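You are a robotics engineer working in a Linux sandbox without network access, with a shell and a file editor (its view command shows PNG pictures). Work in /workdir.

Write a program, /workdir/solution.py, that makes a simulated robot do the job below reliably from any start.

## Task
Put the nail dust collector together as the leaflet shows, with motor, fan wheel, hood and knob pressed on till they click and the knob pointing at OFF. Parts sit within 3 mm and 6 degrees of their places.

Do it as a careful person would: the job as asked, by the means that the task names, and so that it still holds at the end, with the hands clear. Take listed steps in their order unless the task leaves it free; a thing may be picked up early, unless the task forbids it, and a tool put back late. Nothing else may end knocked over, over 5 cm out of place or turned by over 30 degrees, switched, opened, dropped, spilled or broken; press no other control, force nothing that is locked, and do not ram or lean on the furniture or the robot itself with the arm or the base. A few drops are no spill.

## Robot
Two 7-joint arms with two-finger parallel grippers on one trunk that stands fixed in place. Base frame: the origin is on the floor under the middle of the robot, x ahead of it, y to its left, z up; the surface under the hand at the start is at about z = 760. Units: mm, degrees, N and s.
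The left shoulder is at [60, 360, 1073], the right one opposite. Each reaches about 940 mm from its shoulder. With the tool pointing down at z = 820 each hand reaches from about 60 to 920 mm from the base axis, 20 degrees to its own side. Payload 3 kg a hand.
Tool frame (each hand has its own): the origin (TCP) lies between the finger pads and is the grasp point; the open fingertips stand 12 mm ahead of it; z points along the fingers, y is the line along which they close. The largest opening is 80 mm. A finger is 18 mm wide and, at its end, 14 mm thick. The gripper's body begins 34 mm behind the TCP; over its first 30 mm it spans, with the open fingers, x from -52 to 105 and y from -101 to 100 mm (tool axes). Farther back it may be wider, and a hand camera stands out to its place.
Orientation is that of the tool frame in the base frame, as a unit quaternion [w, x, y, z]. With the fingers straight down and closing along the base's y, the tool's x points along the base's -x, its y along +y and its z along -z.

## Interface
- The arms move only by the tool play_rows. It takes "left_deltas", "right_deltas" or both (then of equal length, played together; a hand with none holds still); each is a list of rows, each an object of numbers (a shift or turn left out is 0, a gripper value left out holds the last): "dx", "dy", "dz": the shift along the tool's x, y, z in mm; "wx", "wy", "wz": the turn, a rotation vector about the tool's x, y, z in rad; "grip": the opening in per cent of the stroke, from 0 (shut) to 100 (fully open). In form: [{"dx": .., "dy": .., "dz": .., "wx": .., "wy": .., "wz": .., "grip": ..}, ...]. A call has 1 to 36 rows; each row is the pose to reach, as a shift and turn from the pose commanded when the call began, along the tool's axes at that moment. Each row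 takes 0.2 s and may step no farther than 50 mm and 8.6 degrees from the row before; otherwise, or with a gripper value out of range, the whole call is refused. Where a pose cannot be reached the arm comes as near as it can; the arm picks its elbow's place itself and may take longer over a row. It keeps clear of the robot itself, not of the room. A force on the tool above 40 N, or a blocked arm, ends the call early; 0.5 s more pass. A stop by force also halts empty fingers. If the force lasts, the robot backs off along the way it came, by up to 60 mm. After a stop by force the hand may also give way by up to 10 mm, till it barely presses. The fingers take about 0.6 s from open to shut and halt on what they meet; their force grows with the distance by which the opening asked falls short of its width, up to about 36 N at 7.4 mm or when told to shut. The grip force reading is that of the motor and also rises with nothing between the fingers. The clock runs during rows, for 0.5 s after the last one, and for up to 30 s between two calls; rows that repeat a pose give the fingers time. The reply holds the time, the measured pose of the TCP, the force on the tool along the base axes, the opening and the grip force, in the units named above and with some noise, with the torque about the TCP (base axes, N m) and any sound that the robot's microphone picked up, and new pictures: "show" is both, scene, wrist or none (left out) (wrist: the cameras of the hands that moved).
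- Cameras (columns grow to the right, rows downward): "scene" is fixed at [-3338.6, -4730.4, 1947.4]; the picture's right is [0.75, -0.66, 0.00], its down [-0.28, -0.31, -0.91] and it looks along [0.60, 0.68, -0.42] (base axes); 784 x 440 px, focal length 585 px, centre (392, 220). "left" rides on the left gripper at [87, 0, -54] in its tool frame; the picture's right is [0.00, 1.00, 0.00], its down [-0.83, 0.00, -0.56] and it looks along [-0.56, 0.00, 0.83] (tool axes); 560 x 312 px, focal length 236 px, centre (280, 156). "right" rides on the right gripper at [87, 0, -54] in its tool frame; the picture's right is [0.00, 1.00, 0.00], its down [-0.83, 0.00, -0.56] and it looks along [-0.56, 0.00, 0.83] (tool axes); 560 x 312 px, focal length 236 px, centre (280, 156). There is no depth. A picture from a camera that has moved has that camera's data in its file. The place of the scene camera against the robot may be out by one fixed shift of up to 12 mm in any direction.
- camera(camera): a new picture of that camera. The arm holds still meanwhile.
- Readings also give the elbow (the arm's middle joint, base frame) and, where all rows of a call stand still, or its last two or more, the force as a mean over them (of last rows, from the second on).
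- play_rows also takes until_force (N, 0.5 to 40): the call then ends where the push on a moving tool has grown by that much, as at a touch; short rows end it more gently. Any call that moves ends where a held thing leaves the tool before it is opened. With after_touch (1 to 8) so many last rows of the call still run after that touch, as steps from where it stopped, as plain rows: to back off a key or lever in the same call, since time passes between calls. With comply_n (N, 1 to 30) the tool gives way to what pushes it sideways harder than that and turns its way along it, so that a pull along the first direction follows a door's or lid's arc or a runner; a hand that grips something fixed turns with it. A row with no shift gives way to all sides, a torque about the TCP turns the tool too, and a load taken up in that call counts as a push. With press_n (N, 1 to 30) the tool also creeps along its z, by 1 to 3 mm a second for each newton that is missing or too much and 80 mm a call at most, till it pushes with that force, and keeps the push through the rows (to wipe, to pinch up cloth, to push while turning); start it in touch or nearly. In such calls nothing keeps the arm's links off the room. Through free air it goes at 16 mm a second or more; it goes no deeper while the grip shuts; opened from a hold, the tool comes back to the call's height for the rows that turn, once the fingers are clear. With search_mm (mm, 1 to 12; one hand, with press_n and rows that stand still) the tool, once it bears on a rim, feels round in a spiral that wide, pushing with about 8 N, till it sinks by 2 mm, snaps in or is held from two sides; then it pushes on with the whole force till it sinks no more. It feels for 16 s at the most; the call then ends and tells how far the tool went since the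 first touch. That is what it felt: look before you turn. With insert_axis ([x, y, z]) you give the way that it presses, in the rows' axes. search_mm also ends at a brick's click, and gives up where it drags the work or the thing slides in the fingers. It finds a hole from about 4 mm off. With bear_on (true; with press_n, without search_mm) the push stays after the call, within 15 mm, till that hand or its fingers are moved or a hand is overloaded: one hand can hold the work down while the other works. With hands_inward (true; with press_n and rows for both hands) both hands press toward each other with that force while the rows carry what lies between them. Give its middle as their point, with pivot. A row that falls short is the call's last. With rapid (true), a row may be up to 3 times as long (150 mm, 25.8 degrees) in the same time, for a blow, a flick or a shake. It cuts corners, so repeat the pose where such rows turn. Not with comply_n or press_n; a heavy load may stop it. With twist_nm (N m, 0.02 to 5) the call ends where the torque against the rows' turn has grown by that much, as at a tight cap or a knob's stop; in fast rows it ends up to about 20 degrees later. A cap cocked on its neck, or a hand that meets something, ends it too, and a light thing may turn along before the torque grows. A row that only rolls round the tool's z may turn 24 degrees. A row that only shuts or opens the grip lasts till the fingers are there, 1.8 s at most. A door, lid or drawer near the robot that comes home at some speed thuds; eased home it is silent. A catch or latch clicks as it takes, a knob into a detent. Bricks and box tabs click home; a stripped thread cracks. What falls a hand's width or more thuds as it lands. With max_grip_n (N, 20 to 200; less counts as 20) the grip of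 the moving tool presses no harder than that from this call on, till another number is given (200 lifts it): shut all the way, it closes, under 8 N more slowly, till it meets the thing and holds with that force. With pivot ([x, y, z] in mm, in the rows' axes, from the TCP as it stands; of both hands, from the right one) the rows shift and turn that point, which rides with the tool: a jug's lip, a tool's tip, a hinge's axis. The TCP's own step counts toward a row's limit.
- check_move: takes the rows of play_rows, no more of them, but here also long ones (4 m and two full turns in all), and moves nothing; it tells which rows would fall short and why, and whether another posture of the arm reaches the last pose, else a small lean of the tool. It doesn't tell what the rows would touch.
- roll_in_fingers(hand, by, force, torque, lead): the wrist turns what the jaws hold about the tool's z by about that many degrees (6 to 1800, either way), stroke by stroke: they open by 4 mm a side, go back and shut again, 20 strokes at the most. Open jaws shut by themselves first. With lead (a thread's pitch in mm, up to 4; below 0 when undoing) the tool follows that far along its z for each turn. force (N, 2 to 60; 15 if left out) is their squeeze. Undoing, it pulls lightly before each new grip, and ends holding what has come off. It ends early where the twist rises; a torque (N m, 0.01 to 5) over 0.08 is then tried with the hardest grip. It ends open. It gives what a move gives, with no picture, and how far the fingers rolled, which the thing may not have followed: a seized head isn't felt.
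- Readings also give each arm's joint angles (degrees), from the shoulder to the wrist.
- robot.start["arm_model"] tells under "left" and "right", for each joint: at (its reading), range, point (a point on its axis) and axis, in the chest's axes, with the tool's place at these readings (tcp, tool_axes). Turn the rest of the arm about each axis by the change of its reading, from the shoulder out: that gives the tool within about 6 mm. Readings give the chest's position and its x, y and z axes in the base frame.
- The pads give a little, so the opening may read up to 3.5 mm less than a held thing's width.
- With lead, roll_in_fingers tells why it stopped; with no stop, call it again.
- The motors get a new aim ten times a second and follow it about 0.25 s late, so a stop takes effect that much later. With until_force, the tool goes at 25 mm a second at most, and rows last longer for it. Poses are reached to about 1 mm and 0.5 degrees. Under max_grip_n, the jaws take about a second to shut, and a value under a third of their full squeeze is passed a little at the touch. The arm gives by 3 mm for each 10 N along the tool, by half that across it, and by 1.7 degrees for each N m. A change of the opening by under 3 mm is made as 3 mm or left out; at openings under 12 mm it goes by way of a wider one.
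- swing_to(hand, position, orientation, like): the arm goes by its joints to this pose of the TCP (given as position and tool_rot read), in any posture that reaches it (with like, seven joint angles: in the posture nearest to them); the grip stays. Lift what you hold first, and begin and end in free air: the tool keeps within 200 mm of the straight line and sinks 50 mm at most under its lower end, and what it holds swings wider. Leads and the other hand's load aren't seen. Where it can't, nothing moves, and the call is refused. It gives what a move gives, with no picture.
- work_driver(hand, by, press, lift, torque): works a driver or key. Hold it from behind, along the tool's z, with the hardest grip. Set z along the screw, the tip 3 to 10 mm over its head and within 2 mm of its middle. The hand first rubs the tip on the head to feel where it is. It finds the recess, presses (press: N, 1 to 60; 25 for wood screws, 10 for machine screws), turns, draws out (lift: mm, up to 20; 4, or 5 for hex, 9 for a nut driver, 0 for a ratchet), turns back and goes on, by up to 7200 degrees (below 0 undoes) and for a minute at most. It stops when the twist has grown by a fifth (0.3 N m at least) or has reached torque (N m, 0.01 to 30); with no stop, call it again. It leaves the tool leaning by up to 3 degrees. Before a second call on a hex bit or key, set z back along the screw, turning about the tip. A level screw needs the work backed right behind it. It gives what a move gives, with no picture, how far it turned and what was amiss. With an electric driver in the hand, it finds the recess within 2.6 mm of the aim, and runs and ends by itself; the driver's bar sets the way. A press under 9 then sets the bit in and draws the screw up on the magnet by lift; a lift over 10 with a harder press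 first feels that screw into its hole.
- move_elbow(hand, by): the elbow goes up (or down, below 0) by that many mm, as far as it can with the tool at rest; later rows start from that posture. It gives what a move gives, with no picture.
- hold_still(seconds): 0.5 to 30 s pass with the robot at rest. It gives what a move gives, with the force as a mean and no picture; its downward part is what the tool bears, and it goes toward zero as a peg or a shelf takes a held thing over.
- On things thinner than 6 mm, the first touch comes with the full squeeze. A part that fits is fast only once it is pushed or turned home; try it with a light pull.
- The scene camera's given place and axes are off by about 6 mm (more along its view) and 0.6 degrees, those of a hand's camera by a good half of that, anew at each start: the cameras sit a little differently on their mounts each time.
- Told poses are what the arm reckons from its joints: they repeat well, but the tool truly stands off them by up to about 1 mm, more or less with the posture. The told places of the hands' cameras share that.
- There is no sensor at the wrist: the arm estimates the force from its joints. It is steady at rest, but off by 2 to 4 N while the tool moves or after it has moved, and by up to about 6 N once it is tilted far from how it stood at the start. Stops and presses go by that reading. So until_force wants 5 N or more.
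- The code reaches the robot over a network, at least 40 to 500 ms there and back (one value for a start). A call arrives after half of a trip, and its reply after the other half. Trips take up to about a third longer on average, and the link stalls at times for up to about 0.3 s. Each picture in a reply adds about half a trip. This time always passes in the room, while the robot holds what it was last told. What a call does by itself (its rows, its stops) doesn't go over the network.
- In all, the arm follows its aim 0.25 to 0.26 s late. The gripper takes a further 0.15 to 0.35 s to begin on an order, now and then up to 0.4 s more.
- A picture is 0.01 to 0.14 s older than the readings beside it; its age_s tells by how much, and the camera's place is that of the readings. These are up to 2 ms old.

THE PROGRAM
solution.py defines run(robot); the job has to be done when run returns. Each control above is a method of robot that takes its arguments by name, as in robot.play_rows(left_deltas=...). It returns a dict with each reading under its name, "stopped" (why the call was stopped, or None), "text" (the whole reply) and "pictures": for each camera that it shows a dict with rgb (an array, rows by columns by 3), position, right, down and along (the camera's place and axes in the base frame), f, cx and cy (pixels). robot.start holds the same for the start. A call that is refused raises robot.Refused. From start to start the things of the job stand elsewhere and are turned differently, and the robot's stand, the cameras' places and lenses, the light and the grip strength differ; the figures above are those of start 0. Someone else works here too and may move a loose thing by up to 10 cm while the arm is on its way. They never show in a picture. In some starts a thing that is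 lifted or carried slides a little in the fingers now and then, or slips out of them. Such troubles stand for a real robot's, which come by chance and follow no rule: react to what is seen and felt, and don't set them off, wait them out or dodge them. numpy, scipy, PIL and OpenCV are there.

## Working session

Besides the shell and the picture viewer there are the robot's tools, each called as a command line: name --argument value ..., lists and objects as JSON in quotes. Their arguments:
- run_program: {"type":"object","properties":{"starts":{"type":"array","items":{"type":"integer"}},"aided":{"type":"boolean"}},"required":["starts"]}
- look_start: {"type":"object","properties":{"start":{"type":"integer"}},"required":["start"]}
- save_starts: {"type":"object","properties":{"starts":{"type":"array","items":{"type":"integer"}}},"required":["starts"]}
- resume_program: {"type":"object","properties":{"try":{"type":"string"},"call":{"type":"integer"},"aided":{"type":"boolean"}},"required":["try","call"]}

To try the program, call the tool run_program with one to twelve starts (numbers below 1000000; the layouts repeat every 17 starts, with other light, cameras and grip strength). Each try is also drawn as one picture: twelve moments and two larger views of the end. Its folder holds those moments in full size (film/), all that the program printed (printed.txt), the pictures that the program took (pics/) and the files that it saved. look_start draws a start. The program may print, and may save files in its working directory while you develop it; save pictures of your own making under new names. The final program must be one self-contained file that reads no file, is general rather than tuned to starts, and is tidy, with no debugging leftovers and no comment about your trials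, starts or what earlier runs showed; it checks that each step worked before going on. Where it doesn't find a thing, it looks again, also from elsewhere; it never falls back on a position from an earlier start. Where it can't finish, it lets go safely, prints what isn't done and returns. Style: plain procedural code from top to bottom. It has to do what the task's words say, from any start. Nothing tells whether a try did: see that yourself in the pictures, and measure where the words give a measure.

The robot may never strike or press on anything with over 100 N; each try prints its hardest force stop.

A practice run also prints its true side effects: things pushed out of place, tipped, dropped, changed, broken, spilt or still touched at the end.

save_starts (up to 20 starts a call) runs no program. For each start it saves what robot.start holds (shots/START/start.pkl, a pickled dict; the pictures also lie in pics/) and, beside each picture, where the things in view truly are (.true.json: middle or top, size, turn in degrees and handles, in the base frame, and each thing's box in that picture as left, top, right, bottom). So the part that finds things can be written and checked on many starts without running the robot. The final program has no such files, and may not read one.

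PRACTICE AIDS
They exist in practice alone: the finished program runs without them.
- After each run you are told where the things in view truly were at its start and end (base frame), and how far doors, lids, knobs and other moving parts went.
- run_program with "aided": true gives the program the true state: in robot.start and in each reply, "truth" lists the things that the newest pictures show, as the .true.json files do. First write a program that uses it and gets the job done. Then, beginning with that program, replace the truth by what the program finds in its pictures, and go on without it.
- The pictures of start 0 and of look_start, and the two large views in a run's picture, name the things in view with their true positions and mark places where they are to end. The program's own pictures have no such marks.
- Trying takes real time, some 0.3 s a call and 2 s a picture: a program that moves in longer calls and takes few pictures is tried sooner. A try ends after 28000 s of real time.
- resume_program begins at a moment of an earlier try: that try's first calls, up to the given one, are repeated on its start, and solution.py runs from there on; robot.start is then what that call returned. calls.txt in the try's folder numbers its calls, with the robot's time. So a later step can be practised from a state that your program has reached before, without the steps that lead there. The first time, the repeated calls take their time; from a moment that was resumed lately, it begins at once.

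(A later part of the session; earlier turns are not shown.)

```bash
cd /workdir && wc -l src/*.py && cat src/a_base.py src/b_motion.py src/c_camera.py
```

```text
  118 src/a_base.py
  157 src/b_motion.py
  207 src/c_camera.py
  318 src/d_fit.py
  104 src/e_parts.py
  268 src/f_find.py
  151 src/g_plan.py
  282 src/h_task.py
 1605 total
"""Assembles the nail dust collector: motor, fan wheel, guard, two filters, hood, knob.

Lengths are in mm, angles in degrees, forces in N. A pose is a 4x4 matrix in the base frame.
"""
import itertools

import cv2
import numpy as np
from scipy.optimize import least_squares
from scipy.spatial.transform import Rotation

HANDS = ("left", "right")
SIDE = {"left": 1, "right": -1}
UP = np.array([0.0, 0.0, 1.0])
FINGERS_DOWN = np.diag([-1.0, 1.0, -1.0, 1.0])
ROW_KEYS = ("dx", "dy", "dz", "wx", "wy", "wz")

# The arms and hands.
UPPER_ARM = 327.0
FOREARM = 393.0
WRIST_BEHIND_TCP = 207.0
WRIST_ASIDE = 88.0
MIN_STRETCH = 235.0
MAX_STRETCH = 706.0
MAX_ROLL = 166.0
STROKE = 80.0
TIP = 12.0
FINGER_BLOCKS = ([(9, 0, 12), (9, 14, 12), (9, 0, -7), (9, 14, -7)],
                 [(9, 6, -7), (9, 14, -7), (11, 10, -25), (11, 26, -25), (11, 10, -36), (11, 27, -36)])
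PAD_CORNER = np.array([8.7, 9.45, 9.5])
HAND_BODY = np.array([*itertools.product((-20, 0, 20), range(-100, 101, 20), (-34,)),
                      *itertools.product((-30, 30), range(-90, 91, 30), (-46,)),
                      *itertools.product((-22, 0, 22), (-101, 101), (-55, -75, -95)),
                      *itertools.product((-52,), (-18, 18), (-47, -87)),
                      *itertools.product((73, 110), (-21, 21), (-50, -95))], float)

# Heights of the TCP over the desk: above the parts, and above everything on the desk.
TRAVEL_HEIGHT = 140.0
OVERVIEW_HEIGHT = 330.0
NOMINAL_DESK = 760.0

# The flattest view that is used (distance over height), and the views for calibrating a camera:
# height, roll, lean, and how far the hand stays short of the place.
MAX_SLANT = 2.2
CALIBRATION_VIEWS = ((250, 0, 0, 60), (190, 0, 22, 150), (200, 0, -15, 40), (190, 70, 0, 40), (190, -70, 0, 40), (170, -150, 0, 0))

# What the program knows at the moment; filled in by run().
state = {}


# ---------------------------------------------------------------- poses

def shift(x=0.0, y=0.0, z=0.0):
    pose = np.eye(4)
    pose[:3, 3] = x, y, z
    return pose


def turn(x=0.0, y=0.0, z=0.0):
    pose = np.eye(4)
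    pose[:3, :3] = cv2.Rodrigues(np.radians([x, y, z]))[0]
    return pose


def inverse(pose):
    return np.linalg.inv(pose)


def apply(pose, points):
    return np.asarray(points, float) @ pose[:3, :3].T + pose[:3, 3]


def apply_each(poses, points):
    return points @ poses[:, :3, :3].transpose(0, 2, 1) + poses[:, None, :3, 3]


def unit(vectors):
    return vectors / np.maximum(np.linalg.norm(vectors, axis=-1, keepdims=True), 1e-9)


def wrap(angle):
    return (angle + 180.0) % 360.0 - 180.0


def ramp(values, start, end):
    return np.clip((values - start) / (end - start), 0, 1)


def bearing(vector):
    return np.degrees(np.arctan2(vector[..., 1], vector[..., 0]))


def rotation_vector(pose):
    return Rotation.from_matrix(pose[:3, :3]).as_rotvec(degrees=True)


def lean_of(pose):
    """How an upright thing leans, as a rotation vector in x and y."""
    axis = pose[:3, 2]
    return unit(np.array([-axis[1], axis[0]])) * np.degrees(np.arctan2(np.hypot(*axis[:2]), axis[2]))


def tilt_of(pose):
    return np.degrees(np.arccos(np.clip(pose[..., 2, 2], -1, 1)))


def yaw_of(pose):
    return np.degrees(np.arctan2(pose[..., 1, 0] - pose[..., 0, 1], pose[..., 0, 0] + pose[..., 1, 1]))


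def distance(one, other):
    return np.linalg.norm(one[:3, 3] - other[:3, 3])


def angle_between(one, other):
    return np.linalg.norm(rotation_vector(inverse(one) @ other))


# ---------------------------------------------------------------- moving the arms

def play(hand, rows, **options):
    reply = state["robot"].play_rows(**{hand + "_deltas": rows}, **options)
    state["readings"].update(reply)
    state["clicked"] |= any(sound in str(reply.get("heard")) for sound in ("snap", "click"))
    return reply


def reading(hand, name):
    return np.array(state["readings"][hand + "_" + name], float)


def tool_pose(hand):
    pose = shift(*reading(hand, "position"))
    pose[:3, :3] = Rotation.from_quat(np.roll(reading(hand, "tool_rot"), -1)).as_matrix()
    return pose


def azimuth(hand, position):
    return bearing(position - state["shoulder"][hand])


def wrist_place(hand, tool):
    """Where a tool pose puts the wrist: behind the TCP and off the tool's axis toward the shoulder."""
    axis = tool[..., :3, 2]
    behind = tool[..., :3, 3] - WRIST_BEHIND_TCP * axis
    return behind + WRIST_ASIDE * unit(np.cross(axis, np.cross(state["shoulder"][hand] - behind, axis)))


def stretch(hand, tool):
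    return np.linalg.norm(wrist_place(hand, tool) - state["shoulder"][hand], axis=-1)


def wrist_bend(hand, tool):
    """The angle between the tool and the forearm, with the elbow up."""
    line, reach = unit(wrist_place(hand, tool) - state["shoulder"][hand]), stretch(hand, tool)[..., None]
    fold = np.arccos(np.clip((FOREARM ** 2 + reach ** 2 - UPPER_ARM ** 2) / (2 * FOREARM * reach), -1, 1))
    forearm = line * np.cos(fold) + unit(np.cross(line, np.cross(line, UP))) * np.sin(fold)
    return np.degrees(np.arccos(np.clip((forearm * tool[..., :3, 2]).sum(-1), -1, 1)))


def middle_yaw(hand, tool):
    """The tool's yaw at which the last joint stands in the middle of its range."""
    return azimuth(hand, tool[..., :3, 3]) - 45.0 * SIDE[hand]


def wrist_roll(hand, tool):
    return wrap(yaw_of(tool @ FINGERS_DOWN) - middle_yaw(hand, tool))


def path_coordinates(hand, tool):
    """Position, lean and yaw, with the yaw unwound so that paths keep within the last joint's range."""
    return np.r_[tool[:3, 3], lean_of(tool @ FINGERS_DOWN), middle_yaw(hand, tool) + wrist_roll(hand, tool)]


def row_to(start, goal):
    step = inverse(start) @ goal
    return dict(zip(ROW_KEYS, map(float, np.r_[step[:3, 3], np.radians(rotation_vector(step))])))


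def move(hand, *goals, step=30.0, **options):
    """Takes the tool through the poses on straight lines; tells whether it got there unhindered."""
    corners = [path_coordinates(hand, pose) for pose in (tool_pose(hand), *goals)]
    path = []
    for here, there in zip(corners, corners[1:]):
        way = there - here
        count = int(max(np.linalg.norm(way[:3]) / step, np.linalg.norm(way[3:]) / 7.0)) + 1
        path += [here + way * min(index + 1, count) / count for index in range(count + 1)]
    for first in range(0, len(path), 36):
        start = tool_pose(hand)
        rows = [row_to(start, shift(*at[:3]) @ turn(*at[3:5]) @ turn(z=at[5]) @ FINGERS_DOWN)
                for at in path[first:first + 36]]
        if play(hand, rows, **options)["stopped"]:
            return False
    return distance(tool_pose(hand), goals[-1]) < 5 and angle_between(tool_pose(hand), goals[-1]) < 3


def touch_up(hand, goal):
    """Takes out what a long move left of error."""
    if distance(tool_pose(hand), goal) > 0.4 or angle_between(tool_pose(hand), goal) > 0.4:
        move(hand, goal)


def nudge(hand, way):
    """Shifts the commanded pose by a vector in the base frame, whatever the tool bears on."""
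    start = tool_pose(hand)
    return play(hand, [row_to(start, shift(*way * share) @ start) for share in (1 / 3, 2 / 3, 1, 1)])


def set_opening(hand, opening):
    if abs(opening - reading(hand, "width")) > 1:
        play(hand, [{"grip": 100.0 * min(opening, STROKE) / STROKE}] * 3)


def grasp(hand):
    """Shuts the fingers; where their tips catch on something, again from a little higher."""
    for _ in range(3):
        if not play(hand, [{"grip": 0.0}] * 3)["stopped"]:
            return
        nudge(hand, UP)


def at_height(tool, height):
    return shift(z=state["desk"] + height - tool[2, 3]) @ tool


def in_free_air(hand, tool):
    """The nearest pose at that height which is within easy reach and lets the hand turn clear of the leaflet."""
    leaflet, roll = state["poses"].get("leaflet"), wrist_roll(hand, tool)
    for _ in range(200):
        if leaflet is not None and apply(inverse(leaflet), tool[:3, 3])[0] < 165:
            way = leaflet[:3, 0]
        elif not MIN_STRETCH + 10 < stretch(hand, tool) < MAX_STRETCH - 3:
            way = turn(z=azimuth(hand, tool[:3, 3]))[:3, 0] * np.sign(MAX_STRETCH - 3 - stretch(hand, tool))
        else:
            break
        tool = shift(*3 * way) @ tool
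    return tool @ turn(z=wrap(wrist_roll(hand, tool) - roll))


def rise(hand, height=TRAVEL_HEIGHT):
    tool = tool_pose(hand)
    return tool[2, 3] > state["desk"] + height - 5 or move(hand, in_free_air(hand, at_height(tool, height)))


def travel(hand, goal, height=TRAVEL_HEIGHT):
    """Takes the tool up, across and down to a pose."""
    if distance(tool_pose(hand), goal) < 12 and angle_between(tool_pose(hand), goal) < 12:
        return move(hand, goal)
    above = in_free_air(hand, at_height(goal, max(height, goal[2, 3] - state["desk"])))
    return rise(hand, height) and move(hand, above, goal)


def approach(hand, goal):
    """Takes the tool to a pose among other things, stopping at a touch on the way down."""
    above = in_free_air(hand, at_height(goal, max(TRAVEL_HEIGHT, goal[2, 3] - state["desk"])))
    return travel(hand, above) and move(hand, goal, step=5, until_force=12)


def keep_elbow_up(hand):
    """Brings back an elbow that has wandered sideways over many moves."""
    if abs(reading(hand, "joint angles")[2]) > 35:
        state["readings"].update(state["robot"].move_elbow(hand=hand, by=200))


def park(hand):
    travel(hand, shift(*state["shoulder"][hand] + [320, 110 * SIDE[hand], 50]) @ FINGERS_DOWN)


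def work_with(hand):
    """Gets the other arm out of this one's way."""
    if state["working"] != hand:
        park(state["working"])
        state["working"] = hand


# ---------------------------------------------------------------- cameras

def make_picture(hand, raw):
    told = shift(*raw["position"])
    told[:3, :3] = Rotation.from_matrix(np.c_[raw["right"], raw["down"], raw["along"]]).as_matrix()
    picture = {"hand": hand, "rgb": np.asarray(raw["rgb"], np.float32), "told": told, "told_f": raw["f"],
               "centre": np.array([raw["cx"], raw["cy"]]) - 0.5,
               "tool": tool_pose(hand), "opening": float(reading(hand, "width"))}
    return prepare(picture)


def mounted(picture, mount):
    """The picture with its camera corrected by a shift, a turn and a change of focal length in per cent."""
    return dict(picture, camera=picture["told"] @ shift(*mount[:3]) @ turn(*mount[3:6]),
                f=picture["told_f"] * (1 + mount[6] / 100))


def colour_gains(picture):
    """Gains that make the speckled desk a neutral mid grey; the camera's last ones where too little of it shows."""
    blurred = cv2.blur(picture["rgb"], (9, 9))
    greyish = (blurred.min(2) > 70) & (blurred.max(2) < 1.4 * blurred.min(2))
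    desk = cv2.erode(picture["speckle"] & greyish, np.ones((15, 15))) > 0
    if desk.sum() > 2000:
        state["balance"][picture["hand"]] = 170 / np.median(blurred[desk], 0)
    return state["balance"].get(picture["hand"], np.float32(1.0))


def prepare(picture):
    """Applies the camera's calibration and colour balance and marks the pixels that the fingers leave free."""
    picture = mounted(picture, state["mount"].get(picture["hand"], np.zeros(7)))
    picture["speckle"] = speckle(cv2.GaussianBlur(picture["rgb"].mean(2), (0, 0), 0.8), 4e-4)
    picture["smooth"] = cv2.GaussianBlur(picture["rgb"] * colour_gains(picture), (0, 0), 0.7)
    picture["maps"] = {}
    picture["free"], picture["usable"] = np.ones((2, *picture["rgb"].shape[:2]), np.uint8)
    for side, corners in itertools.product((1, -1), FINGER_BLOCKS):
        block = (np.array(corners) + [0, picture["opening"] / 2, 0]) * [1, side, 1]
        cover(picture, picture["free"], apply(picture["tool"], np.r_[block, block * [-1, 1, 1]]),
              3 if picture["hand"] in state["mount"] else 14)
    return picture


def without_held(picture):
    """Masks the part that is in the fingers."""
    held = state["held"]
    for shape in SHAPES[kind_of(held["name"])] if held else ():
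        cover(picture, picture["free"], apply(picture["tool"] @ held["pose"], shape["rings"].reshape(-1, 3)), 3)
    return picture


def with_housing(picture):
    """The picture with the housing's pose, and with the rim of its well masked so that no part is fitted to that."""
    housing, usable = state["poses"]["housing"], picture["usable"].copy()
    cv2.polylines(usable, [np.round(project(picture, apply(housing, RIM))).astype(np.int32)], True, 0, 3)
    return picture | {"housing": housing, "usable": usable}


def take_picture(hand):
    return make_picture(hand, state["robot"].camera(camera=hand)["pictures"][hand])


def project(picture, points):
    local = (points - picture["camera"][:3, 3]) @ picture["camera"][:3, :3]
    return picture["centre"] + picture["f"] * local[..., :2] / np.maximum(local[..., 2:], 5.0)


def onto_plane(picture, pixels, z):
    eye = picture["camera"][:3, 3]
    rays = np.c_[(pixels - picture["centre"]) / picture["f"], np.ones(len(pixels))] @ picture["camera"][:3, :3].T
    return eye + rays * (z - eye[2]) / rays[:, 2:]


def sample(image, pixels, method=cv2.INTER_LINEAR):
    grid = pixels.astype(np.float32).reshape(len(pixels), -1, 2)
    return cv2.remap(image, grid, None, method).reshape(pixels.shape[:-1] + image.shape[2:])


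def cover(picture, mask, points, margin):
    """Clears the mask where the convex body with these corners shows."""
    hull = cv2.convexHull(np.round(project(picture, points)).astype(np.int32))
    cv2.fillConvexPoly(mask, hull, 0)
    cv2.polylines(mask, [hull], True, 0, 2 * margin)


def in_sight(picture, points, pixels):
    """Which points are hidden neither by the fingers nor by the housing, where the picture tells its pose."""
    seen = sample(picture["free"], pixels, cv2.INTER_NEAREST) > 0
    if "housing" not in picture:
        return seen
    eye, points = (apply(inverse(picture["housing"]), each) for each in (picture["camera"][:3, 3], points))
    through = points + (eye - points) * (WELL[2] - points[..., 2:]) / (eye[2] - points[..., 2:])
    down_well = (footprint_distance(through, WELL[:2], 0) < 0) & (footprint_distance(points, WELL[:2], 0) < 4)
    beside = footprint_distance(through[..., :2] - BODY["at"], BODY["half"], BODY["radius"]) > 0
    return seen & (down_well | beside | (points[..., 2] > BODY["high"] - 2))


def level_grid(centre, radius, z, cell):
    steps = np.arange(-radius, radius + cell / 2, cell)
    return np.stack(np.broadcast_arrays(centre[0] + steps[None], centre[1] + steps[:, None], z), -1)


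def from_above(picture, image, grid, slant=MAX_SLANT):
    """The image laid onto a level grid, and where on the grid it is seen steeply enough."""
    pixels = project(picture, grid)
    rays = picture["camera"][:3, 3] - grid
    seen = sample(picture["free"], pixels, cv2.INTER_NEAREST) > 0
    return sample(image, pixels), seen & (np.linalg.norm(rays, axis=-1) < slant * rays[..., 2])


def speckle(grey, least):
    """Where an image shows the desk's speckled top."""
    grain = cv2.cornerMinEigenVal(grey / (cv2.blur(grey, (15, 15)) + 30), 7)
    return cv2.morphologyEx((grain > least).astype(np.uint8), cv2.MORPH_CLOSE, np.ones((3, 3)))


def patch_offset(one, other, row, column, half, reach):
    """How far a patch of one map lies shifted in the other, or None without a clear match."""
    wide = half + reach
    score = cv2.matchTemplate(other[row - wide:row + wide + 1, column - wide:column + wide + 1],
                              one[row - half:row + half + 1, column - half:column + half + 1], cv2.TM_CCOEFF_NORMED)
    _, best, _, (u, v) = cv2.minMaxLoc(score)
    if best < 0.7 or min(u, v) == 0 or max(u, v) == 2 * reach:
        return None
    near = score[v - 1:v + 2, u - 1:u + 2]
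    slope = np.array([near[1, 2] - near[1, 0], near[2, 1] - near[0, 1]]) / 2
    mixed = (near[2, 2] + near[0, 0] - near[2, 0] - near[0, 2]) / 4
    bend = np.array([[near[1, 2] + near[1, 0] - 2 * best, mixed], [mixed, near[2, 1] + near[0, 1] - 2 * best]])
    if np.linalg.eigvalsh(bend).max() > -0.04:
        return None
    return np.array([u, v]) - reach - np.linalg.solve(bend, slope)


def speckle_matches(pictures, centre, desk, reach):
    """Pixels at which pairs of pictures show the same spots of the desk."""
    half = 11
    grid = level_grid(centre, 330, desk, 1.0)
    maps, usable = [], []
    for picture in pictures:
        grey, seen = from_above(picture, picture["rgb"].mean(2), grid, 1.9)
        maps.append(cv2.GaussianBlur(grey, (0, 0), 1.0))
        usable.append(cv2.erode(speckle(maps[-1], 6e-5) & seen, np.ones((2 * half + 1,) * 2)))
    matches = []
    for one, other in itertools.combinations(range(len(pictures)), 2):
        spots = np.argwhere((usable[one] & usable[other])[48:-48:14, 48:-48:14]) * 14 + 48
        pairs = []
        for row, column in spots[::len(spots) // 90 + 1]:
            offset = patch_offset(maps[one], maps[other], row, column, half, reach)
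            if offset is not None:
                pairs.append([grid[row, column], grid[row, column] + np.r_[offset, 0]])
        if len(pairs) > 5:
            pairs = np.array(pairs)
            matches.append((one, other, project(pictures[one], pairs[:, 0]), project(pictures[other], pairs[:, 1])))
    return matches


def peak_position(steps, profile):
    index = 1 + np.argmax(profile[1:-1])
    before, top, after = profile[index - 1:index + 2]
    return steps[index] + (steps[1] - steps[0]) * np.clip((after - before) / (4 * top - 2 * before - 2 * after + 1e-9), -1, 1)


def pad_corners(picture):
    """The outer, lower corner of each finger pad's face."""
    corner = PAD_CORNER + [0, picture["opening"] / 2, 0]
    return np.array([corner, corner * [1, -1, 1]])


def pad_pixels(pictures):
    """Where those two corners show in this camera."""
    picture = pictures[0]
    grey = cv2.GaussianBlur(np.median([each["rgb"].mean(2) for each in pictures], 0), (0, 0), 1.0)
    steps, along = np.arange(-4.5, 4.6, 0.15), np.arange(2.5, 7.0, 0.25)
    corners = pad_corners(picture)
    for corner in corners:
        outward = np.array([0, np.sign(corner[1]), 0])
        for across, edge in ((outward, -2 * UP), (UP, -outward), (outward, -1.5 * UP)):
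            patch = corner + steps[:, None, None] * across + along[None, :, None] * edge
            profile = sample(grey, project(picture, apply(picture["tool"], patch)), cv2.INTER_CUBIC).mean(1)
            corner += across * peak_position(steps[2:-2], profile[4:] - profile[:-4])
    return project(picture, apply(picture["tool"], corners))


def mount_misfit(values, pictures, matches, pads):
    """Values: the mount's seven corrections, the desk's height, and a small error of each arm pose."""
    errors = values[8:].reshape(-1, 6)
    views = [mounted(picture, values[:7] + np.r_[error, 0]) for picture, error in zip(pictures, errors)]
    misses = np.concatenate([project(views[other], onto_plane(views[one], here, values[7])) - there
                             for one, other, here, there in matches])
    misses /= 0.25 * (1 + (misses ** 2).sum(1, keepdims=True) / 0.04) ** 0.3
    expected = np.mean([project(mounted(each, values), apply(each["tool"], pad_corners(each))) for each in pictures], 0)
    pad_misses = [] if pads is None else (expected - pads).ravel() / 0.3
    return np.r_[misses.ravel(), pad_misses, values[:7] / [3, 3, 3, 0.4, 0.4, 0.4, 0.1],
                 (errors / [0.15, 0.15, 0.15, 0.03, 0.03, 0.03]).ravel()]


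def solve_mount(pictures, centre):
    """The camera's true seat on the hand and the desk's height, or None if the desk was seen too little."""
    values = np.r_[np.zeros(7), state["desk"], np.zeros(6 * len(pictures))]
    pads = None
    for reach in (20, 4):
        matches = speckle_matches([mounted(picture, values) for picture in pictures], centre, values[7], reach)
        if len(matches) < 6:
            return None
        values = least_squares(mount_misfit, values, args=(pictures, matches, pads), max_nfev=20, x_scale="jac").x
        pads = pad_pixels([mounted(picture, values) for picture in pictures])
    return values[:7], values[7]
```

```bash
cd /workdir && cat src/d_fit.py src/e_parts.py
```

```text
# ---------------------------------------------------------------- fitting shapes to pictures

def outline(block):
    """Points and outward normals round a block's footprint, a rectangle with rounded corners."""
    (half_x, half_y), radius = block["half"], block["radius"]
    hubs = np.array([(1, 1), (-1, 1), (-1, -1), (1, -1)]) * [half_x - radius, half_y - radius]
    centres, angles = [], []
    for index in range(4):
        here, there = hubs[index], hubs[(index + 1) % 4]
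        round_count, straight_count = int(3 + radius / 2), int(np.linalg.norm(there - here) / 4)
        centres += [here] * round_count + [here + (there - here) * (k + 0.5) / straight_count for k in range(straight_count)]
        angles += [index + (k + 0.5) / round_count for k in range(round_count)] + [index + 1] * straight_count
    angles = np.array(angles) * np.pi / 2
    normals = np.c_[np.cos(angles), np.sin(angles), 0 * angles]
    return np.c_[np.array(centres) + block["at"], 0 * angles] + radius * normals, normals


def block(colour, half, radius, low, high, at=(0, 0), bevel=0.0, kind="solid"):
    """An upright block of a part. Of a "hole" or a "top" only the upper rim counts; a "screen" only hides what is behind it."""
    made = {"colour": colour, "half": np.array(half, float), "radius": radius, "low": low, "high": high,
            "at": np.array(at, float), "kind": kind}
    points, normals = outline(made)
    levels = [(0, low), (0, high - bevel), (bevel, high)] if bevel else [(0, low), (0, high)]
    walls = [normals, unit(normals + UP)] if bevel else [normals]
    made["rings"] = np.array([points - inset * normals + z * UP for inset, z in levels])
    made["faces"] = np.array([0 * normals - UP, *walls, 0 * normals + UP])
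    return made


def disc(colour, radius, low, high, **more):
    return block(colour, (radius, radius), radius, low, high, **more)


def silhouette(shape, eye):
    """Points, tangents and outward directions of a block's edges as seen from a place in its part's frame."""
    rings, faces = shape["rings"], shape["faces"]
    tangents = np.cross(UP, faces[1])
    if shape["kind"] in ("hole", "top"):
        return rings[-1], tangents, faces[1] * (1 if shape["kind"] == "top" else -1)
    found = []
    for ring, below, above in zip(rings, faces, faces[1:]):
        rim = ((eye - ring) * below).sum(1) * ((eye - ring) * above).sum(1) < 0
        found.append((ring[rim], tangents[rim], (below + above)[rim]))
    facing = (unit(eye - rings[0]) * faces[1]).sum(1)
    rises = np.arange(1.5, rings[1, 0, 2] - rings[0, 0, 2] - 1, 3.0)[:, None] * UP
    for index in np.flatnonzero(facing * np.roll(facing, 1) < 0):
        index -= abs(facing[index - 1]) < abs(facing[index])
        found.append((rings[0, index] + rises, 0 * rises + UP, 0 * rises + faces[1, index]))
    return [np.concatenate(column) for column in zip(*found)]


def expected_edges(picture, blocks, pose):
    """For each block, the edge points that show and their outward normals in the picture. Blocks are listed from the top."""
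    eye = apply(inverse(pose), picture["camera"][:3, 3])
    picture = dict(picture, free=picture["free"].copy())
    edges = []
    for shape in blocks if eye[2] > 0 else blocks[::-1]:
        if shape["kind"] != "screen" or eye[2] < 0:
            points, tangents, outward = silhouette(shape, eye)
            pixels, ahead, outside = (project(picture, apply(pose, points + 0.2 * way)) for way in (0, tangents, outward))
            normals = unit((ahead - pixels)[:, ::-1] * [1, -1])
            normals *= np.sign(((outside - pixels) * normals).sum(1, keepdims=True))
            shown = in_sight(picture, apply(pose, points), pixels)
            if shown.any():
                edges.append((shape["colour"], points[shown], pixels[shown], normals[shown]))
        if shape["kind"] != "hole":
            cover(picture, picture["free"], apply(pose, shape["rings"].reshape(-1, 3)), 1)
    return edges


def edge_count(kind, picture, pose):
    return 1 + sum(len(points) for _, points, _, _ in expected_edges(picture, SHAPES[kind], pose))


def edge_offsets(picture, colour, pixels, normals, reach):
    """How far along each normal the thing's colour really ends; NaN where no edge shows."""
    steps = np.arange(-reach - 2.5, reach + 2.6, 0.5)
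    lines = (pixels[:, None, None] + steps[:, None, None] * normals[:, None, None]
             + np.array([-1.0, 0.0, 1.0])[:, None] * (normals[:, ::-1] * [1, -1])[:, None, None])
    rgb = sample(picture["smooth"], lines).mean(2)
    contrast = np.linalg.norm(rgb[:, 6:-2] - rgb[:, 2:-6], axis=2)
    before, middle, after = contrast[:, :-2], contrast[:, 1:-1], contrast[:, 2:]
    leaving = 0.2
    if colour != "any":
        member = sample(colour_map(picture, colour), lines).mean(2)
        leaving = np.clip(member[:, 1:-9] - member[:, 9:-1], 0, 1)
    usable = sample(picture["usable"], lines[:, 5:-5, 1], cv2.INTER_NEAREST)
    score = ((middle >= before) & (middle >= after)) * np.sqrt(middle) * leaving * usable
    index = np.arange(len(pixels)), np.argmax(score * np.exp(-(steps[5:-5] / reach) ** 2), 1)
    fine = (after - before)[index] / (4 * middle - 2 * before - 2 * after + 1e-6)[index]
    return np.where(score[index] > 0.6, steps[5:-5][index[1]] + 0.5 * fine, np.nan)


def nudged(pose, step, axes):
    """The pose shifted and turned by six small values, along and about the axes of another frame."""
    return axes @ shift(*step[:3]) @ turn(*step[3:]) @ inverse(axes) @ pose


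def fit_pose(blocks, pictures, guess, slack, axes=None):
    """Pulls a shape onto the edges in the pictures. Slack says how far off the guess may be along each of the axes.

    Gives the pose and, for each picture, the share of its edges that were found in place.
    """
    axes = guess if axes is None else axes
    step = np.zeros(6)
    nearest = min(distance(picture["camera"], guess) / picture["f"] for picture in pictures)
    for reach in np.geomspace(np.clip(max(slack[:3]) / nearest, 4, 14), 2, 6):
        pose = nudged(guess, step, axes)
        variants = [nudged(guess, step + 0.01 * way, axes) for way in np.eye(6)]
        slopes, offsets, owners = [np.zeros((0, 6))], [np.zeros(0)], []
        for index, picture in enumerate(pictures):
            for colour, points, pixels, normals in expected_edges(picture, blocks, pose):
                offsets.append(edge_offsets(picture, colour, pixels, normals, reach))
                slopes.append(np.array([((project(picture, apply(variant, points)) - pixels) * normals).sum(1)
                                        for variant in variants]).T / 0.01)
                owners += [index] * len(points)
        slopes, offsets = np.concatenate(slopes), np.nan_to_num(np.concatenate(offsets), nan=1e4)
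        change = np.zeros(6)
        for scale in np.geomspace(reach / 2, reach / 6, 5):
            weighted = slopes.T / (1 + ((offsets - slopes @ change) / scale) ** 2) ** 1.5
            change = np.linalg.solve(weighted @ slopes + np.diag(1 / np.square(slack)),
                                     weighted @ offsets - step / np.square(slack))
        step += change
    in_place = np.bincount(owners, np.abs(offsets - slopes @ change) < 0.9, len(pictures))
    return nudged(guess, step, axes), in_place / np.maximum(np.bincount(owners, minlength=len(pictures)), 15)


def colour_map(picture, colour):
    """How much each pixel looks like one of the colours that tell the things apart."""
    if colour not in picture["maps"]:
        red, green, blue = np.moveaxis(np.log(picture["smooth"] + 15), 2, 0)
        light = np.log(picture["smooth"].mean(2) + 15)
        grey = ramp(np.hypot(red - green, blue - green), 0.24, 0.13)
        recipes = {
            "darker": lambda: -light / 0.4,
            "lighter": lambda: light / 0.3,
            "bluer": lambda: (blue - red) / 0.4,
            "orange": lambda: ramp(red - blue, 0.3, 1.0) * ramp(green - blue, 0.1, 0.35),
            "brass": lambda: ramp(green - blue, 0.04, 0.2) * ramp(red - blue, -0.1, 0.1),
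            "not brass": lambda: 1 - colour_map(picture, "brass"),
            "red": lambda: cv2.dilate(ramp(red - green, 0.05, 0.2), np.ones((5, 5))),
            "pink": lambda: ramp(red - green, 0.04, 0.15) * ramp(red - green, 0.55, 0.4) * ramp(blue - green, -0.2, -0.08),
            "blue": lambda: ramp(blue - red, 0.25, 0.5) * ramp(blue - green, 0.06, 0.14),
            "deep blue": lambda: ramp(blue - red, 0.55, 0.9) * ramp(blue - green, 0.15, 0.3),
            "amber": lambda: ramp(red - blue, 0.25, 0.55) * ramp(green - blue, 0.05, 0.2),
            "board": lambda: ramp(blue - red, 0.1, 0.2) * ramp(light, 4.4, 4.7),
            "black": lambda: ramp(light, 4.9, 4.5) * ramp(np.abs(blue - green), 0.35, 0.2) * ramp(red - green, 0.3, 0.1),
            "paper": lambda: ramp(blue - green, 0.06, 0.0) * grey * ramp(light, 5.3, 5.0),
            "shaded paper": lambda: 0.6 * np.maximum(colour_map(picture, "paper"), colour_map(picture, "black")),
            "steel": lambda: grey * ramp(light, 4.4, 4.7),
            "white": lambda: grey * ramp(light, 4.8, 5.15),
            "plain": lambda: ramp(cv2.medianBlur(np.hypot(*np.gradient(light)), 3), 0.03, 0.012),
            "cream": lambda: ramp(red - blue, 0.05, 0.13) * ramp(red - green, 0.2, 0.12) * ramp(light, 4.4, 4.7),
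            "speckled": lambda: picture["speckle"] * cv2.blur(grey * ramp(light, 4.3, 4.7), (5, 5)),
            "ground": lambda: np.maximum(colour_map(picture, "board"), colour_map(picture, "speckled")),
            "bare board": lambda: colour_map(picture, "board") * ramp(blue - red, 0.2, 0.3),
            "faintly plain": lambda: 0.45 * colour_map(picture, "plain"),
            "plain steel": lambda: colour_map(picture, "steel") * colour_map(picture, "plain"),
            "plain white": lambda: colour_map(picture, "white") * colour_map(picture, "plain"),
        }
        picture["maps"][colour] = recipes[colour]().astype(np.float32)
    return picture["maps"][colour]


def footprint_distance(points, half, radius):
    """Signed distance in the plane from a rounded rectangle."""
    beyond = np.abs(points[..., :2]) - half + radius
    return np.linalg.norm(np.maximum(beyond, 0), axis=-1) + np.minimum(beyond.max(-1), 0) - radius


def patch(colour, share, z, half, radius=0.0, at=(0, 0), band=99.0):
    """A level area, or a band along its border, that has a colour: the share runs from a poor match to a full one."""
    return {"colour": colour, "share": share, "z": z, "half": half, "radius": radius, "at": at, "band": band}


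def patch_mask(area, points):
    inside = -footprint_distance(points[..., :2] - area["at"], area["half"], area["radius"])
    return (inside >= 0) & (inside <= area["band"])


def stands_free(pose):
    """Tells whether a part stands upright at the desk's level, and not in the housing."""
    housing = state["poses"].get("housing")
    return pose[2, 2] > 0.95 and pose[2, 3] < state["desk"] + 20 and (housing is None or distance(pose, housing) > 75)


def top_shows(kind, picture, pose):
    """From 0 to 1, how well the shaft or mark on a round part's top shows; nearly 1 if it is turned away."""
    if apply(inverse(pose), picture["camera"][:3, 3])[2] < 60:
        return 0.85
    return ramp(fit_pose(SHAPES[kind][:1], [picture], pose, np.full(6, 0.5))[1][0], 0.1, 0.6)


def colour_match(kind, picture, pose):
    """How well the picture's colours fit a thing at that pose, from 0 to 1."""
    if kind in PAINT and not stands_free(pose):
        shown, coloured = painted_area(kind, picture, pose[None])
        return ramp((coloured[0] + 80) / (shown[0] + 80), 0.15, 0.4) * (top_shows(kind, picture, pose) if kind in ROLLERS else 1)
    match = 1.0
    for area in LOOKS[kind]:
        points = level_grid(area["at"], max(area["half"]), area["z"], 1.5)
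        pixels = project(picture, apply(pose, points[patch_mask(area, points)]))
        seen = sample(picture["free"], pixels, cv2.INTER_NEAREST) > 0
        share = sample(colour_map(picture, area["colour"]), pixels)[seen].sum() / max(seen.sum(), 1)
        match *= ramp(share, *area["share"]) if seen.mean() > 0.2 else 0.5
    return match


def skin(shape):
    """Points on a block and their normals, scaled by area. A "hole" has only walls, a "top" only ends, a "frame" open ends."""
    rim, walls, height = shape["rings"][0], shape["faces"][1], shape["high"] - shape["low"]
    widths = np.linalg.norm(np.roll(rim, 1, 0) - np.roll(rim, -1, 0), axis=1, keepdims=True) / 2
    pieces = []
    if shape["kind"] != "top":
        pieces += [(rim[k::2] + (0.25 + k / 2) * height * UP, (walls * widths)[k::2] * height) for k in (0, 1)]
    if shape["kind"] == "frame":
        pieces += [((rim - 1.5 * walls)[::2] + height * UP, 12 * widths[::2] * UP)]
    elif shape["kind"] != "hole":
        steps = np.linspace(-8 / 9, 8 / 9, 9)
        spots = np.array([*itertools.product(steps, steps, (0,))]) * [*shape["half"], 0]
        spots = spots[footprint_distance(spots, shape["half"], shape["radius"]) < 0] + [*shape["at"], 0]
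        area = np.prod(shape["half"] * 2 / 9)
        pieces += [(spots + shape[end] * UP, 0 * spots + sign * area * UP) for end, sign in (("low", -1), ("high", 1))]
    return [np.concatenate(column) for column in zip(*pieces)]


def painted_area(kind, picture, poses):
    """For each pose of a part: how much of its coloured skin would show, and how much of that has the colour."""
    shown = coloured = 0
    for shape in PAINT[kind]:
        points, normals = (apply_each(poses, each) for each in skin(shape))
        pixels = project(picture, points)
        facing = (unit(picture["camera"][:3, 3] - points) * (normals - poses[:, None, :3, 3])).sum(2)
        area = np.maximum(facing, 0) * in_sight(picture, points, pixels)
        shown += area.sum(1)
        coloured += (area * sample(colour_map(picture, shape["colour"]), pixels)).sum(1)
    return shown, coloured


def likely_poses(kind, picture, centre, radius, count):
    """Level poses near a place at which the picture has a thing's pattern of colours, the best first."""
    size = max(max(np.abs(area["at"]) + area["half"]) for area in LOOKS[kind])
    cell = 2.0 if size < 40 else 4.0
    z = state["desk"] + RESTING_HEIGHT[kind]
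    local = level_grid((0, 0), cell * int(1.3 * size / cell), 0.0, cell)
    layers = []
    for area in LOOKS[kind]:
        member, seen = from_above(picture, colour_map(picture, area["colour"]), level_grid(centre, radius, z + area["z"], cell))
        layers.append(np.where(seen, member, np.float32(np.mean(area["share"]))))
    yaws = np.zeros(1) if kind in ("motor", "wheel", "knob") else np.arange(0, SYMMETRY[kind], 7.5)
    scores = np.ones((len(yaws),) + layers[0].shape, np.float32)
    for (index, yaw), (area, layer) in itertools.product(enumerate(yaws), list(zip(LOOKS[kind], layers))):
        kernel = patch_mask(area, apply(turn(z=-yaw), local)).astype(np.float32)
        share = cv2.filter2D(layer, -1, kernel / kernel.sum(), borderType=cv2.BORDER_CONSTANT)
        scores[index] *= np.tanh(np.maximum((share - area["share"][0]) / (area["share"][1] - area["share"][0]), 0))
    grid, poses = level_grid(centre, radius, z, cell), []
    while len(poses) < count and scores.max() > 0.03:
        index, row, column = np.unravel_index(scores.argmax(), scores.shape)
        poses.append(shift(*grid[row, column]) @ turn(z=yaws[index]))
        near = np.linalg.norm(grid - grid[row, column], axis=-1) < 25
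        scores[(np.abs(wrap(yaws - yaws[index])) < 40)[:, None, None] & near] = 0
    return poses


def turned_to_mark(pictures, knob):
    """The knob's pose, turned so that its -y runs along the white mark."""
    yaws = np.arange(-184.0, 185.0, 2.0)
    lines = np.array([apply(knob @ turn(z=yaw), [(x, -y, 16) for x in (-1, 0, 1) for y in range(3, 11)]) for yaw in yaws])
    light = sum(sample(colour_map(picture, "lighter"), project(picture, lines)).mean(1) for picture in pictures)
    return knob @ turn(z=peak_position(yaws, light))


def squared_to_mark(picture, knob):
    """The knob's pose, turned a little so that its y runs exactly between the long edges of the mark."""
    across, along = np.arange(-4.5, 4.6, 0.15), np.arange(-10.5, -2, 0.5)
    points = np.stack(np.broadcast_arrays(across, along[:, None], 16.4), -1)
    for _ in range(3):
        light = sample(picture["smooth"].mean(2), project(picture, apply(knob, points)), cv2.INTER_CUBIC)
        middles = [(peak_position(across[3:-3], slope) + peak_position(across[3:-3], -slope)) / 2
                   for slope in light[:, 6:] - light[:, :-6]]
        knob = knob @ turn(z=-np.degrees(np.arctan(np.polyfit(along, middles, 1)[0])))
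    return knob


def share_in_view(kind, picture, pose):
    points = apply(pose, np.concatenate([shape["rings"][-1] for shape in SHAPES[kind] if shape["kind"] != "screen"]))
    rays = picture["camera"][:3, 3] - points
    steep = np.linalg.norm(rays, axis=1) < MAX_SLANT * rays[:, 2]
    return np.mean(steep & in_sight(picture, points, project(picture, points)))


def match(kind, pictures, guess, slack, axes=None):
    """Fits a thing to those pictures that show it; gives a score from 0 to 1, led by the close ones, and the pose."""
    pictures = [picture for picture in pictures if share_in_view(kind, picture, guess) > 0.15]
    if not pictures:
        return 0.0, guess
    if kind == "knob":
        marked = turned_to_mark(pictures, fit_pose(SHAPES[kind][1:], pictures, guess, slack, axes)[0])
        guess = guess @ turn(z=yaw_of(inverse(guess) @ marked))
    pose, edges = fit_pose(state["shapes"][kind], pictures, guess, slack, axes)
    sizes = np.array([SHAPES[kind][-1]["half"].max() * picture["f"] / distance(picture["camera"], pose) for picture in pictures])
    shares = np.array([share_in_view(kind, picture, pose) for picture in pictures])
    weights = shares ** 2 * (sizes / 17) ** 3
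    score = weights @ (edges * [colour_match(kind, picture, pose) for picture in pictures]) / (weights.sum() + 0.02)
    return score * (ramp(shares.sum(), 0.3, 1.2) if kind in ROLLERS else 1), pose


def search(kind, pictures, centre, radius):
    """Poses at which the pictures show a thing of that kind, each with its score, the best first."""
    seen = [match(kind, [picture], guess, RESTING_SLACK[kind])
            for picture in pictures for guess in likely_poses(kind, picture, centre, radius, 4)]
    distinct = []
    for score, pose in sorted(seen, key=lambda each: -each[0]):
        if score > 0.15 and not any(distance(pose, other) < 12 and angle_between(pose, other) < 15 for other in distinct):
            distinct.append(pose)
    return sorted((match(kind, pictures, pose, RESTING_SLACK[kind]) for pose in distinct[:8]), key=lambda each: -each[0])


# ---------------------------------------------------------------- the parts

# A part's origin is the middle of its underside. The housing's lies under the motor's seat, with x toward
# the controls and y from OFF toward MAX.
WELL = np.array([59.0, 49.0, 70.0])
LEDGE = np.array([54.0, 46.0, 56.0])
RIM = [(61, 51, 70), (-61, 51, 70), (-61, -51, 70), (61, -51, 70)]
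BODY = block("lighter", (100, 70), 14, 0, 66, at=(22, 0), bevel=2)
SEATS = {"motor": (0, 0, 7.6), "wheel": (0, 0, 30), "guard": (0, 0, 53.6), "filter 1": (-34, 0, 56.6),
         "filter 2": (34, 0, 56.6), "hood": (0, 0, 66), "knob": (96, -16, 66)}
SHAPES = {
    "housing": [disc("any", 10, 66, 76, at=(96, -16), kind="screen"),
                block("any", (64, 54), 2, 66, 70, kind="screen"),
                disc("darker", 2.4, 66, 66.2, at=(96, -37), kind="top"),
                disc("darker", 2.6, 66, 66.2, at=(96, 44), kind="top"),
                BODY],
    "motor": [disc("any", 3, 22.5, 34, bevel=0.6), disc("any", 18, 20.3, 22.2, bevel=1.3),
              disc("not brass", 18, 15.6, 20.3), disc("brass", 18, 8.5, 15.6), disc("any", 18, 0, 8.5, kind="screen")],
    "wheel": [disc("any", 11, 3, 21, bevel=0.7), disc("orange", 43, 0, 2.8)],
    "guard": [block("any", (7, 45.5), 1.5, 3, 15, bevel=1), block("darker", (60.4, 50.4), 3, 0, 3)],
    "filter": [block("lighter", (22.8, 46.8), 0.5, 0, 22, kind="hole"), block("bluer", (25.9, 49.9), 2, 0, 22)],
    "hood": [block("any", (54, 14), 11, 19, 35.4, at=(0, -40), bevel=3.8), block("pink", (68, 58), 3.5, 0, 19)],
    "knob": [block("lighter", (1.8, 5.8), 0.2, 16, 16.4, at=(0, -6.2), kind="top"), disc("darker", 13.9, 0, 16, bevel=1)],
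    "leaflet": [*(block("any", (210, 8), 1, z, z + 30, at=(-210, 0.525 * z - 88), kind="screen") for z in range(0, 270, 30)),
                block("cream", (210, 96), 1, 0, 1, at=(-210, 0), kind="top")],
}
# The pattern of colours that a thing shows from above as it stands on the desk.
LOOKS = {
    "housing": [patch("plain white", (0.35, 0.7), 66, (24, 64), at=(93, 0)),
                patch("plain white", (0.15, 0.6), 66, (97, 67), 12, at=(22, 0), band=10),
                patch("plain white", (0.9, 0.45), 66, (112, 82), 22, at=(22, 0), band=8),
                patch("red", (-0.7, 0.3), 66, (5, 5), at=(96, -37))],
    "motor": [patch("steel", (0.35, 0.7), 22, (16, 16), 16, band=10), patch("plain", (0.0, 0.45), 22, (14, 14), 14, band=6),
              patch("plain", (1.0, 0.55), 26, (4, 4), 4), patch("plain steel", (0.6, 0.25), 22, (25, 25), 25, band=7),
              patch("ground", (0.05, 0.35), 12, (42, 42), 42, band=12)],
    "wheel": [patch("orange", (0.5, 0.95), 5, (41, 41), 41), patch("orange", (0.6, 0.1), 5, (56, 56), 56, band=8)],
    "guard": [patch("black", (0.55, 0.88), 3, (59, 49)), patch("black", (0.4, 0.9), 3, (59, 49), band=6),
              patch("ground", (0.25, 0.7), 3, (76, 66), band=12)],
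    "filter": [patch("paper", (0.4, 0.8), 21, (20, 44)), patch("blue", (0.0, 0.4), 22, (27, 51), band=4)],
    "hood": [patch("pink", (0.4, 0.85), 19, (66, 38), at=(0, 18)), patch("pink", (0.7, 0.15), 35, (48, 10), at=(0, -40)),
             patch("pink", (0.8, 0.35), 15, (83, 73), band=10)],
    "knob": [patch("black", (0.4, 0.72), 16, (13, 13), 13), patch("steel", (0.0, 0.1), 16, (11, 11), 11),
             patch("ground", (0.3, 0.75), 9, (28, 28), 28, band=8)],
    "leaflet": [patch("cream", (0.4, 0.85), 1, (22, 90), at=(-24, 0)), patch("ground", (0.3, 0.8), 1, (12, 95), at=(14, 0)),
                patch("ground", (0.1, 0.7), 1, (40, 8), at=(-40, -106))],
}
# The coloured surfaces by which a part is known however it lies.
PAINT = {
    "motor": [disc("amber", 18, 8.5, 15.6, kind="hole"), disc("faintly plain", 13, 0, 22, kind="top")],
    "wheel": [disc("orange", 42, 0, 10)],
    "guard": [block("black", (60, 50), 3, 0, 4, kind="top")],
    "filter": [block("deep blue", (26, 50), 2, 0, 22, kind="frame"), block("shaded paper", (22, 46), 1, 1, 21, kind="top")],
    "hood": [block("pink", (68, 58), 3.5, 0, 19, kind="hole"), block("pink", (68, 41), 1, 19, 19, at=(0, 17), kind="top")],
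    "knob": [disc("black", 14, 0, 16)],
}
# The turn after which a thing is the same again, the height over the desk at which it is looked for,
# and how far off a first sighting may be (x, y, z, and turns about them).
SYMMETRY = {"housing": 360, "motor": 0, "wheel": 0, "guard": 180, "filter": 180, "hood": 360, "knob": 360, "leaflet": 360}
BOARD = 6.0
RESTING_HEIGHT = dict.fromkeys(SHAPES, BOARD) | {"housing": 0.0, "leaflet": 0.0, "guard": 10.0}
RESTING_SLACK = dict.fromkeys(SHAPES, (8, 8, 3, 3, 3, 10)) | {
    "housing": (10, 10, 0.5, 0.001, 0.001, 10), "leaflet": (10, 10, 0.1, 0.001, 0.001, 10), "guard": (12, 12, 3, 6, 6, 10)}

# Where the fingertips go on a part; how the hand may be turned, set off, raised and tipped sideways there;
# the fingers' opening when they approach it, hold it and let it go; and how far over its seat they do that.
ALL_ROUND = range(0, 360, 30)
SIDEWAYS = range(-25, 26, 5)
PLAIN_GRIP = {"spins": ALL_ROUND, "leans": range(-30, 31, 6), "offsets": (0,), "raises": (0,), "tips": (0,), "gap": 0}
GRIPS = {
    "motor": PLAIN_GRIP | {"at": (0, 0, 23.7), "open": 20, "width": 6, "release": 14},
    "wheel": PLAIN_GRIP | {"at": (0, 0, 15.8), "open": 34, "width": 22, "release": 28},
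    "guard": PLAIN_GRIP | {"at": (0, 0, 4), "spins": (90, 270), "offsets": range(-30, 31, 15), "tips": SIDEWAYS,
                           "open": 24, "width": 14, "release": 22},
    "filter": PLAIN_GRIP | {"at": (0, 0, 7.5), "spins": (90, 270), "offsets": range(-30, 31, 15), "tips": SIDEWAYS,
                            "raises": (0, 7.5), "open": 62, "width": 52, "release": 54.6, "gap": 7.5},
    "hood": PLAIN_GRIP | {"at": (0, -40, 20.5), "spins": (0, 180), "offsets": range(-24, 25, 12), "tips": SIDEWAYS,
                          "open": 40, "width": 28, "release": 38},
    "knob": PLAIN_GRIP | {"at": (0, 0, 2.5), "spins": (-40, -20, 0, 20, 40, 140, 160, 180, 200, 220), "raises": (0, 5),
                          "open": 40, "width": 28, "release": 34},
}
REGRIP_COST = 10.0
# The parts that can topple and roll, and how they can be held then: the width, frames with y across
# their sides, ends or shaft, and how far the fingertips reach past these.
ROLLERS = {
    "motor": [(36, [shift(z=z) @ turn(z=spin) for z in (3, 7, 11, 17) for spin in ALL_ROUND], 5.5),
              (22.2, [shift(z=11.1) @ turn(x=side) for side in (90, -90)], -4.5),
              (6, [shift(z=31) @ turn(z=spin) for spin in ALL_ROUND], 4)],
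    "knob": [(28, [shift(z=8) @ turn(z=spin) for spin in ALL_ROUND], 5.5),
             (16, [shift(z=8) @ turn(x=side) for side in (90, -90)], 2)],
}
# How far askew the fingers may close on such a part, and what it costs to let it go at a tilt; up to 49 degrees it falls upright.
SKEWS = (0, 12, -12, 24, -24)
LAYING_COSTS = {0: 10, 15: 11, 30: 13, 42: 18, 49: 24, 90: 35, 105: 41, 130: 50}
# Heights in the housing at which a part is lined up, and at which it first meets its seat's rim.
LINE_UP_HEIGHT = 92.0
ENTRY_HEIGHT = {"motor": 14, "wheel": 42, "guard": 70, "filter 1": 70, "filter 2": 70, "hood": 79, "knob": 76}
# How low a part can lie in the well, with the parts before it fitted.
WELL_FLOOR = {"motor": 7, "wheel": 7, "guard": 30, "filter": 56, "hood": 66, "knob": 66}
# The height at which shut fingertips press on the parts that click.
PRESS_HEIGHT = {"motor": 34, "wheel": 21, "hood": 19, "knob": 16.4}
PRESS_FORCE = 35.0
GUIDE_FORCE = 15.0
```

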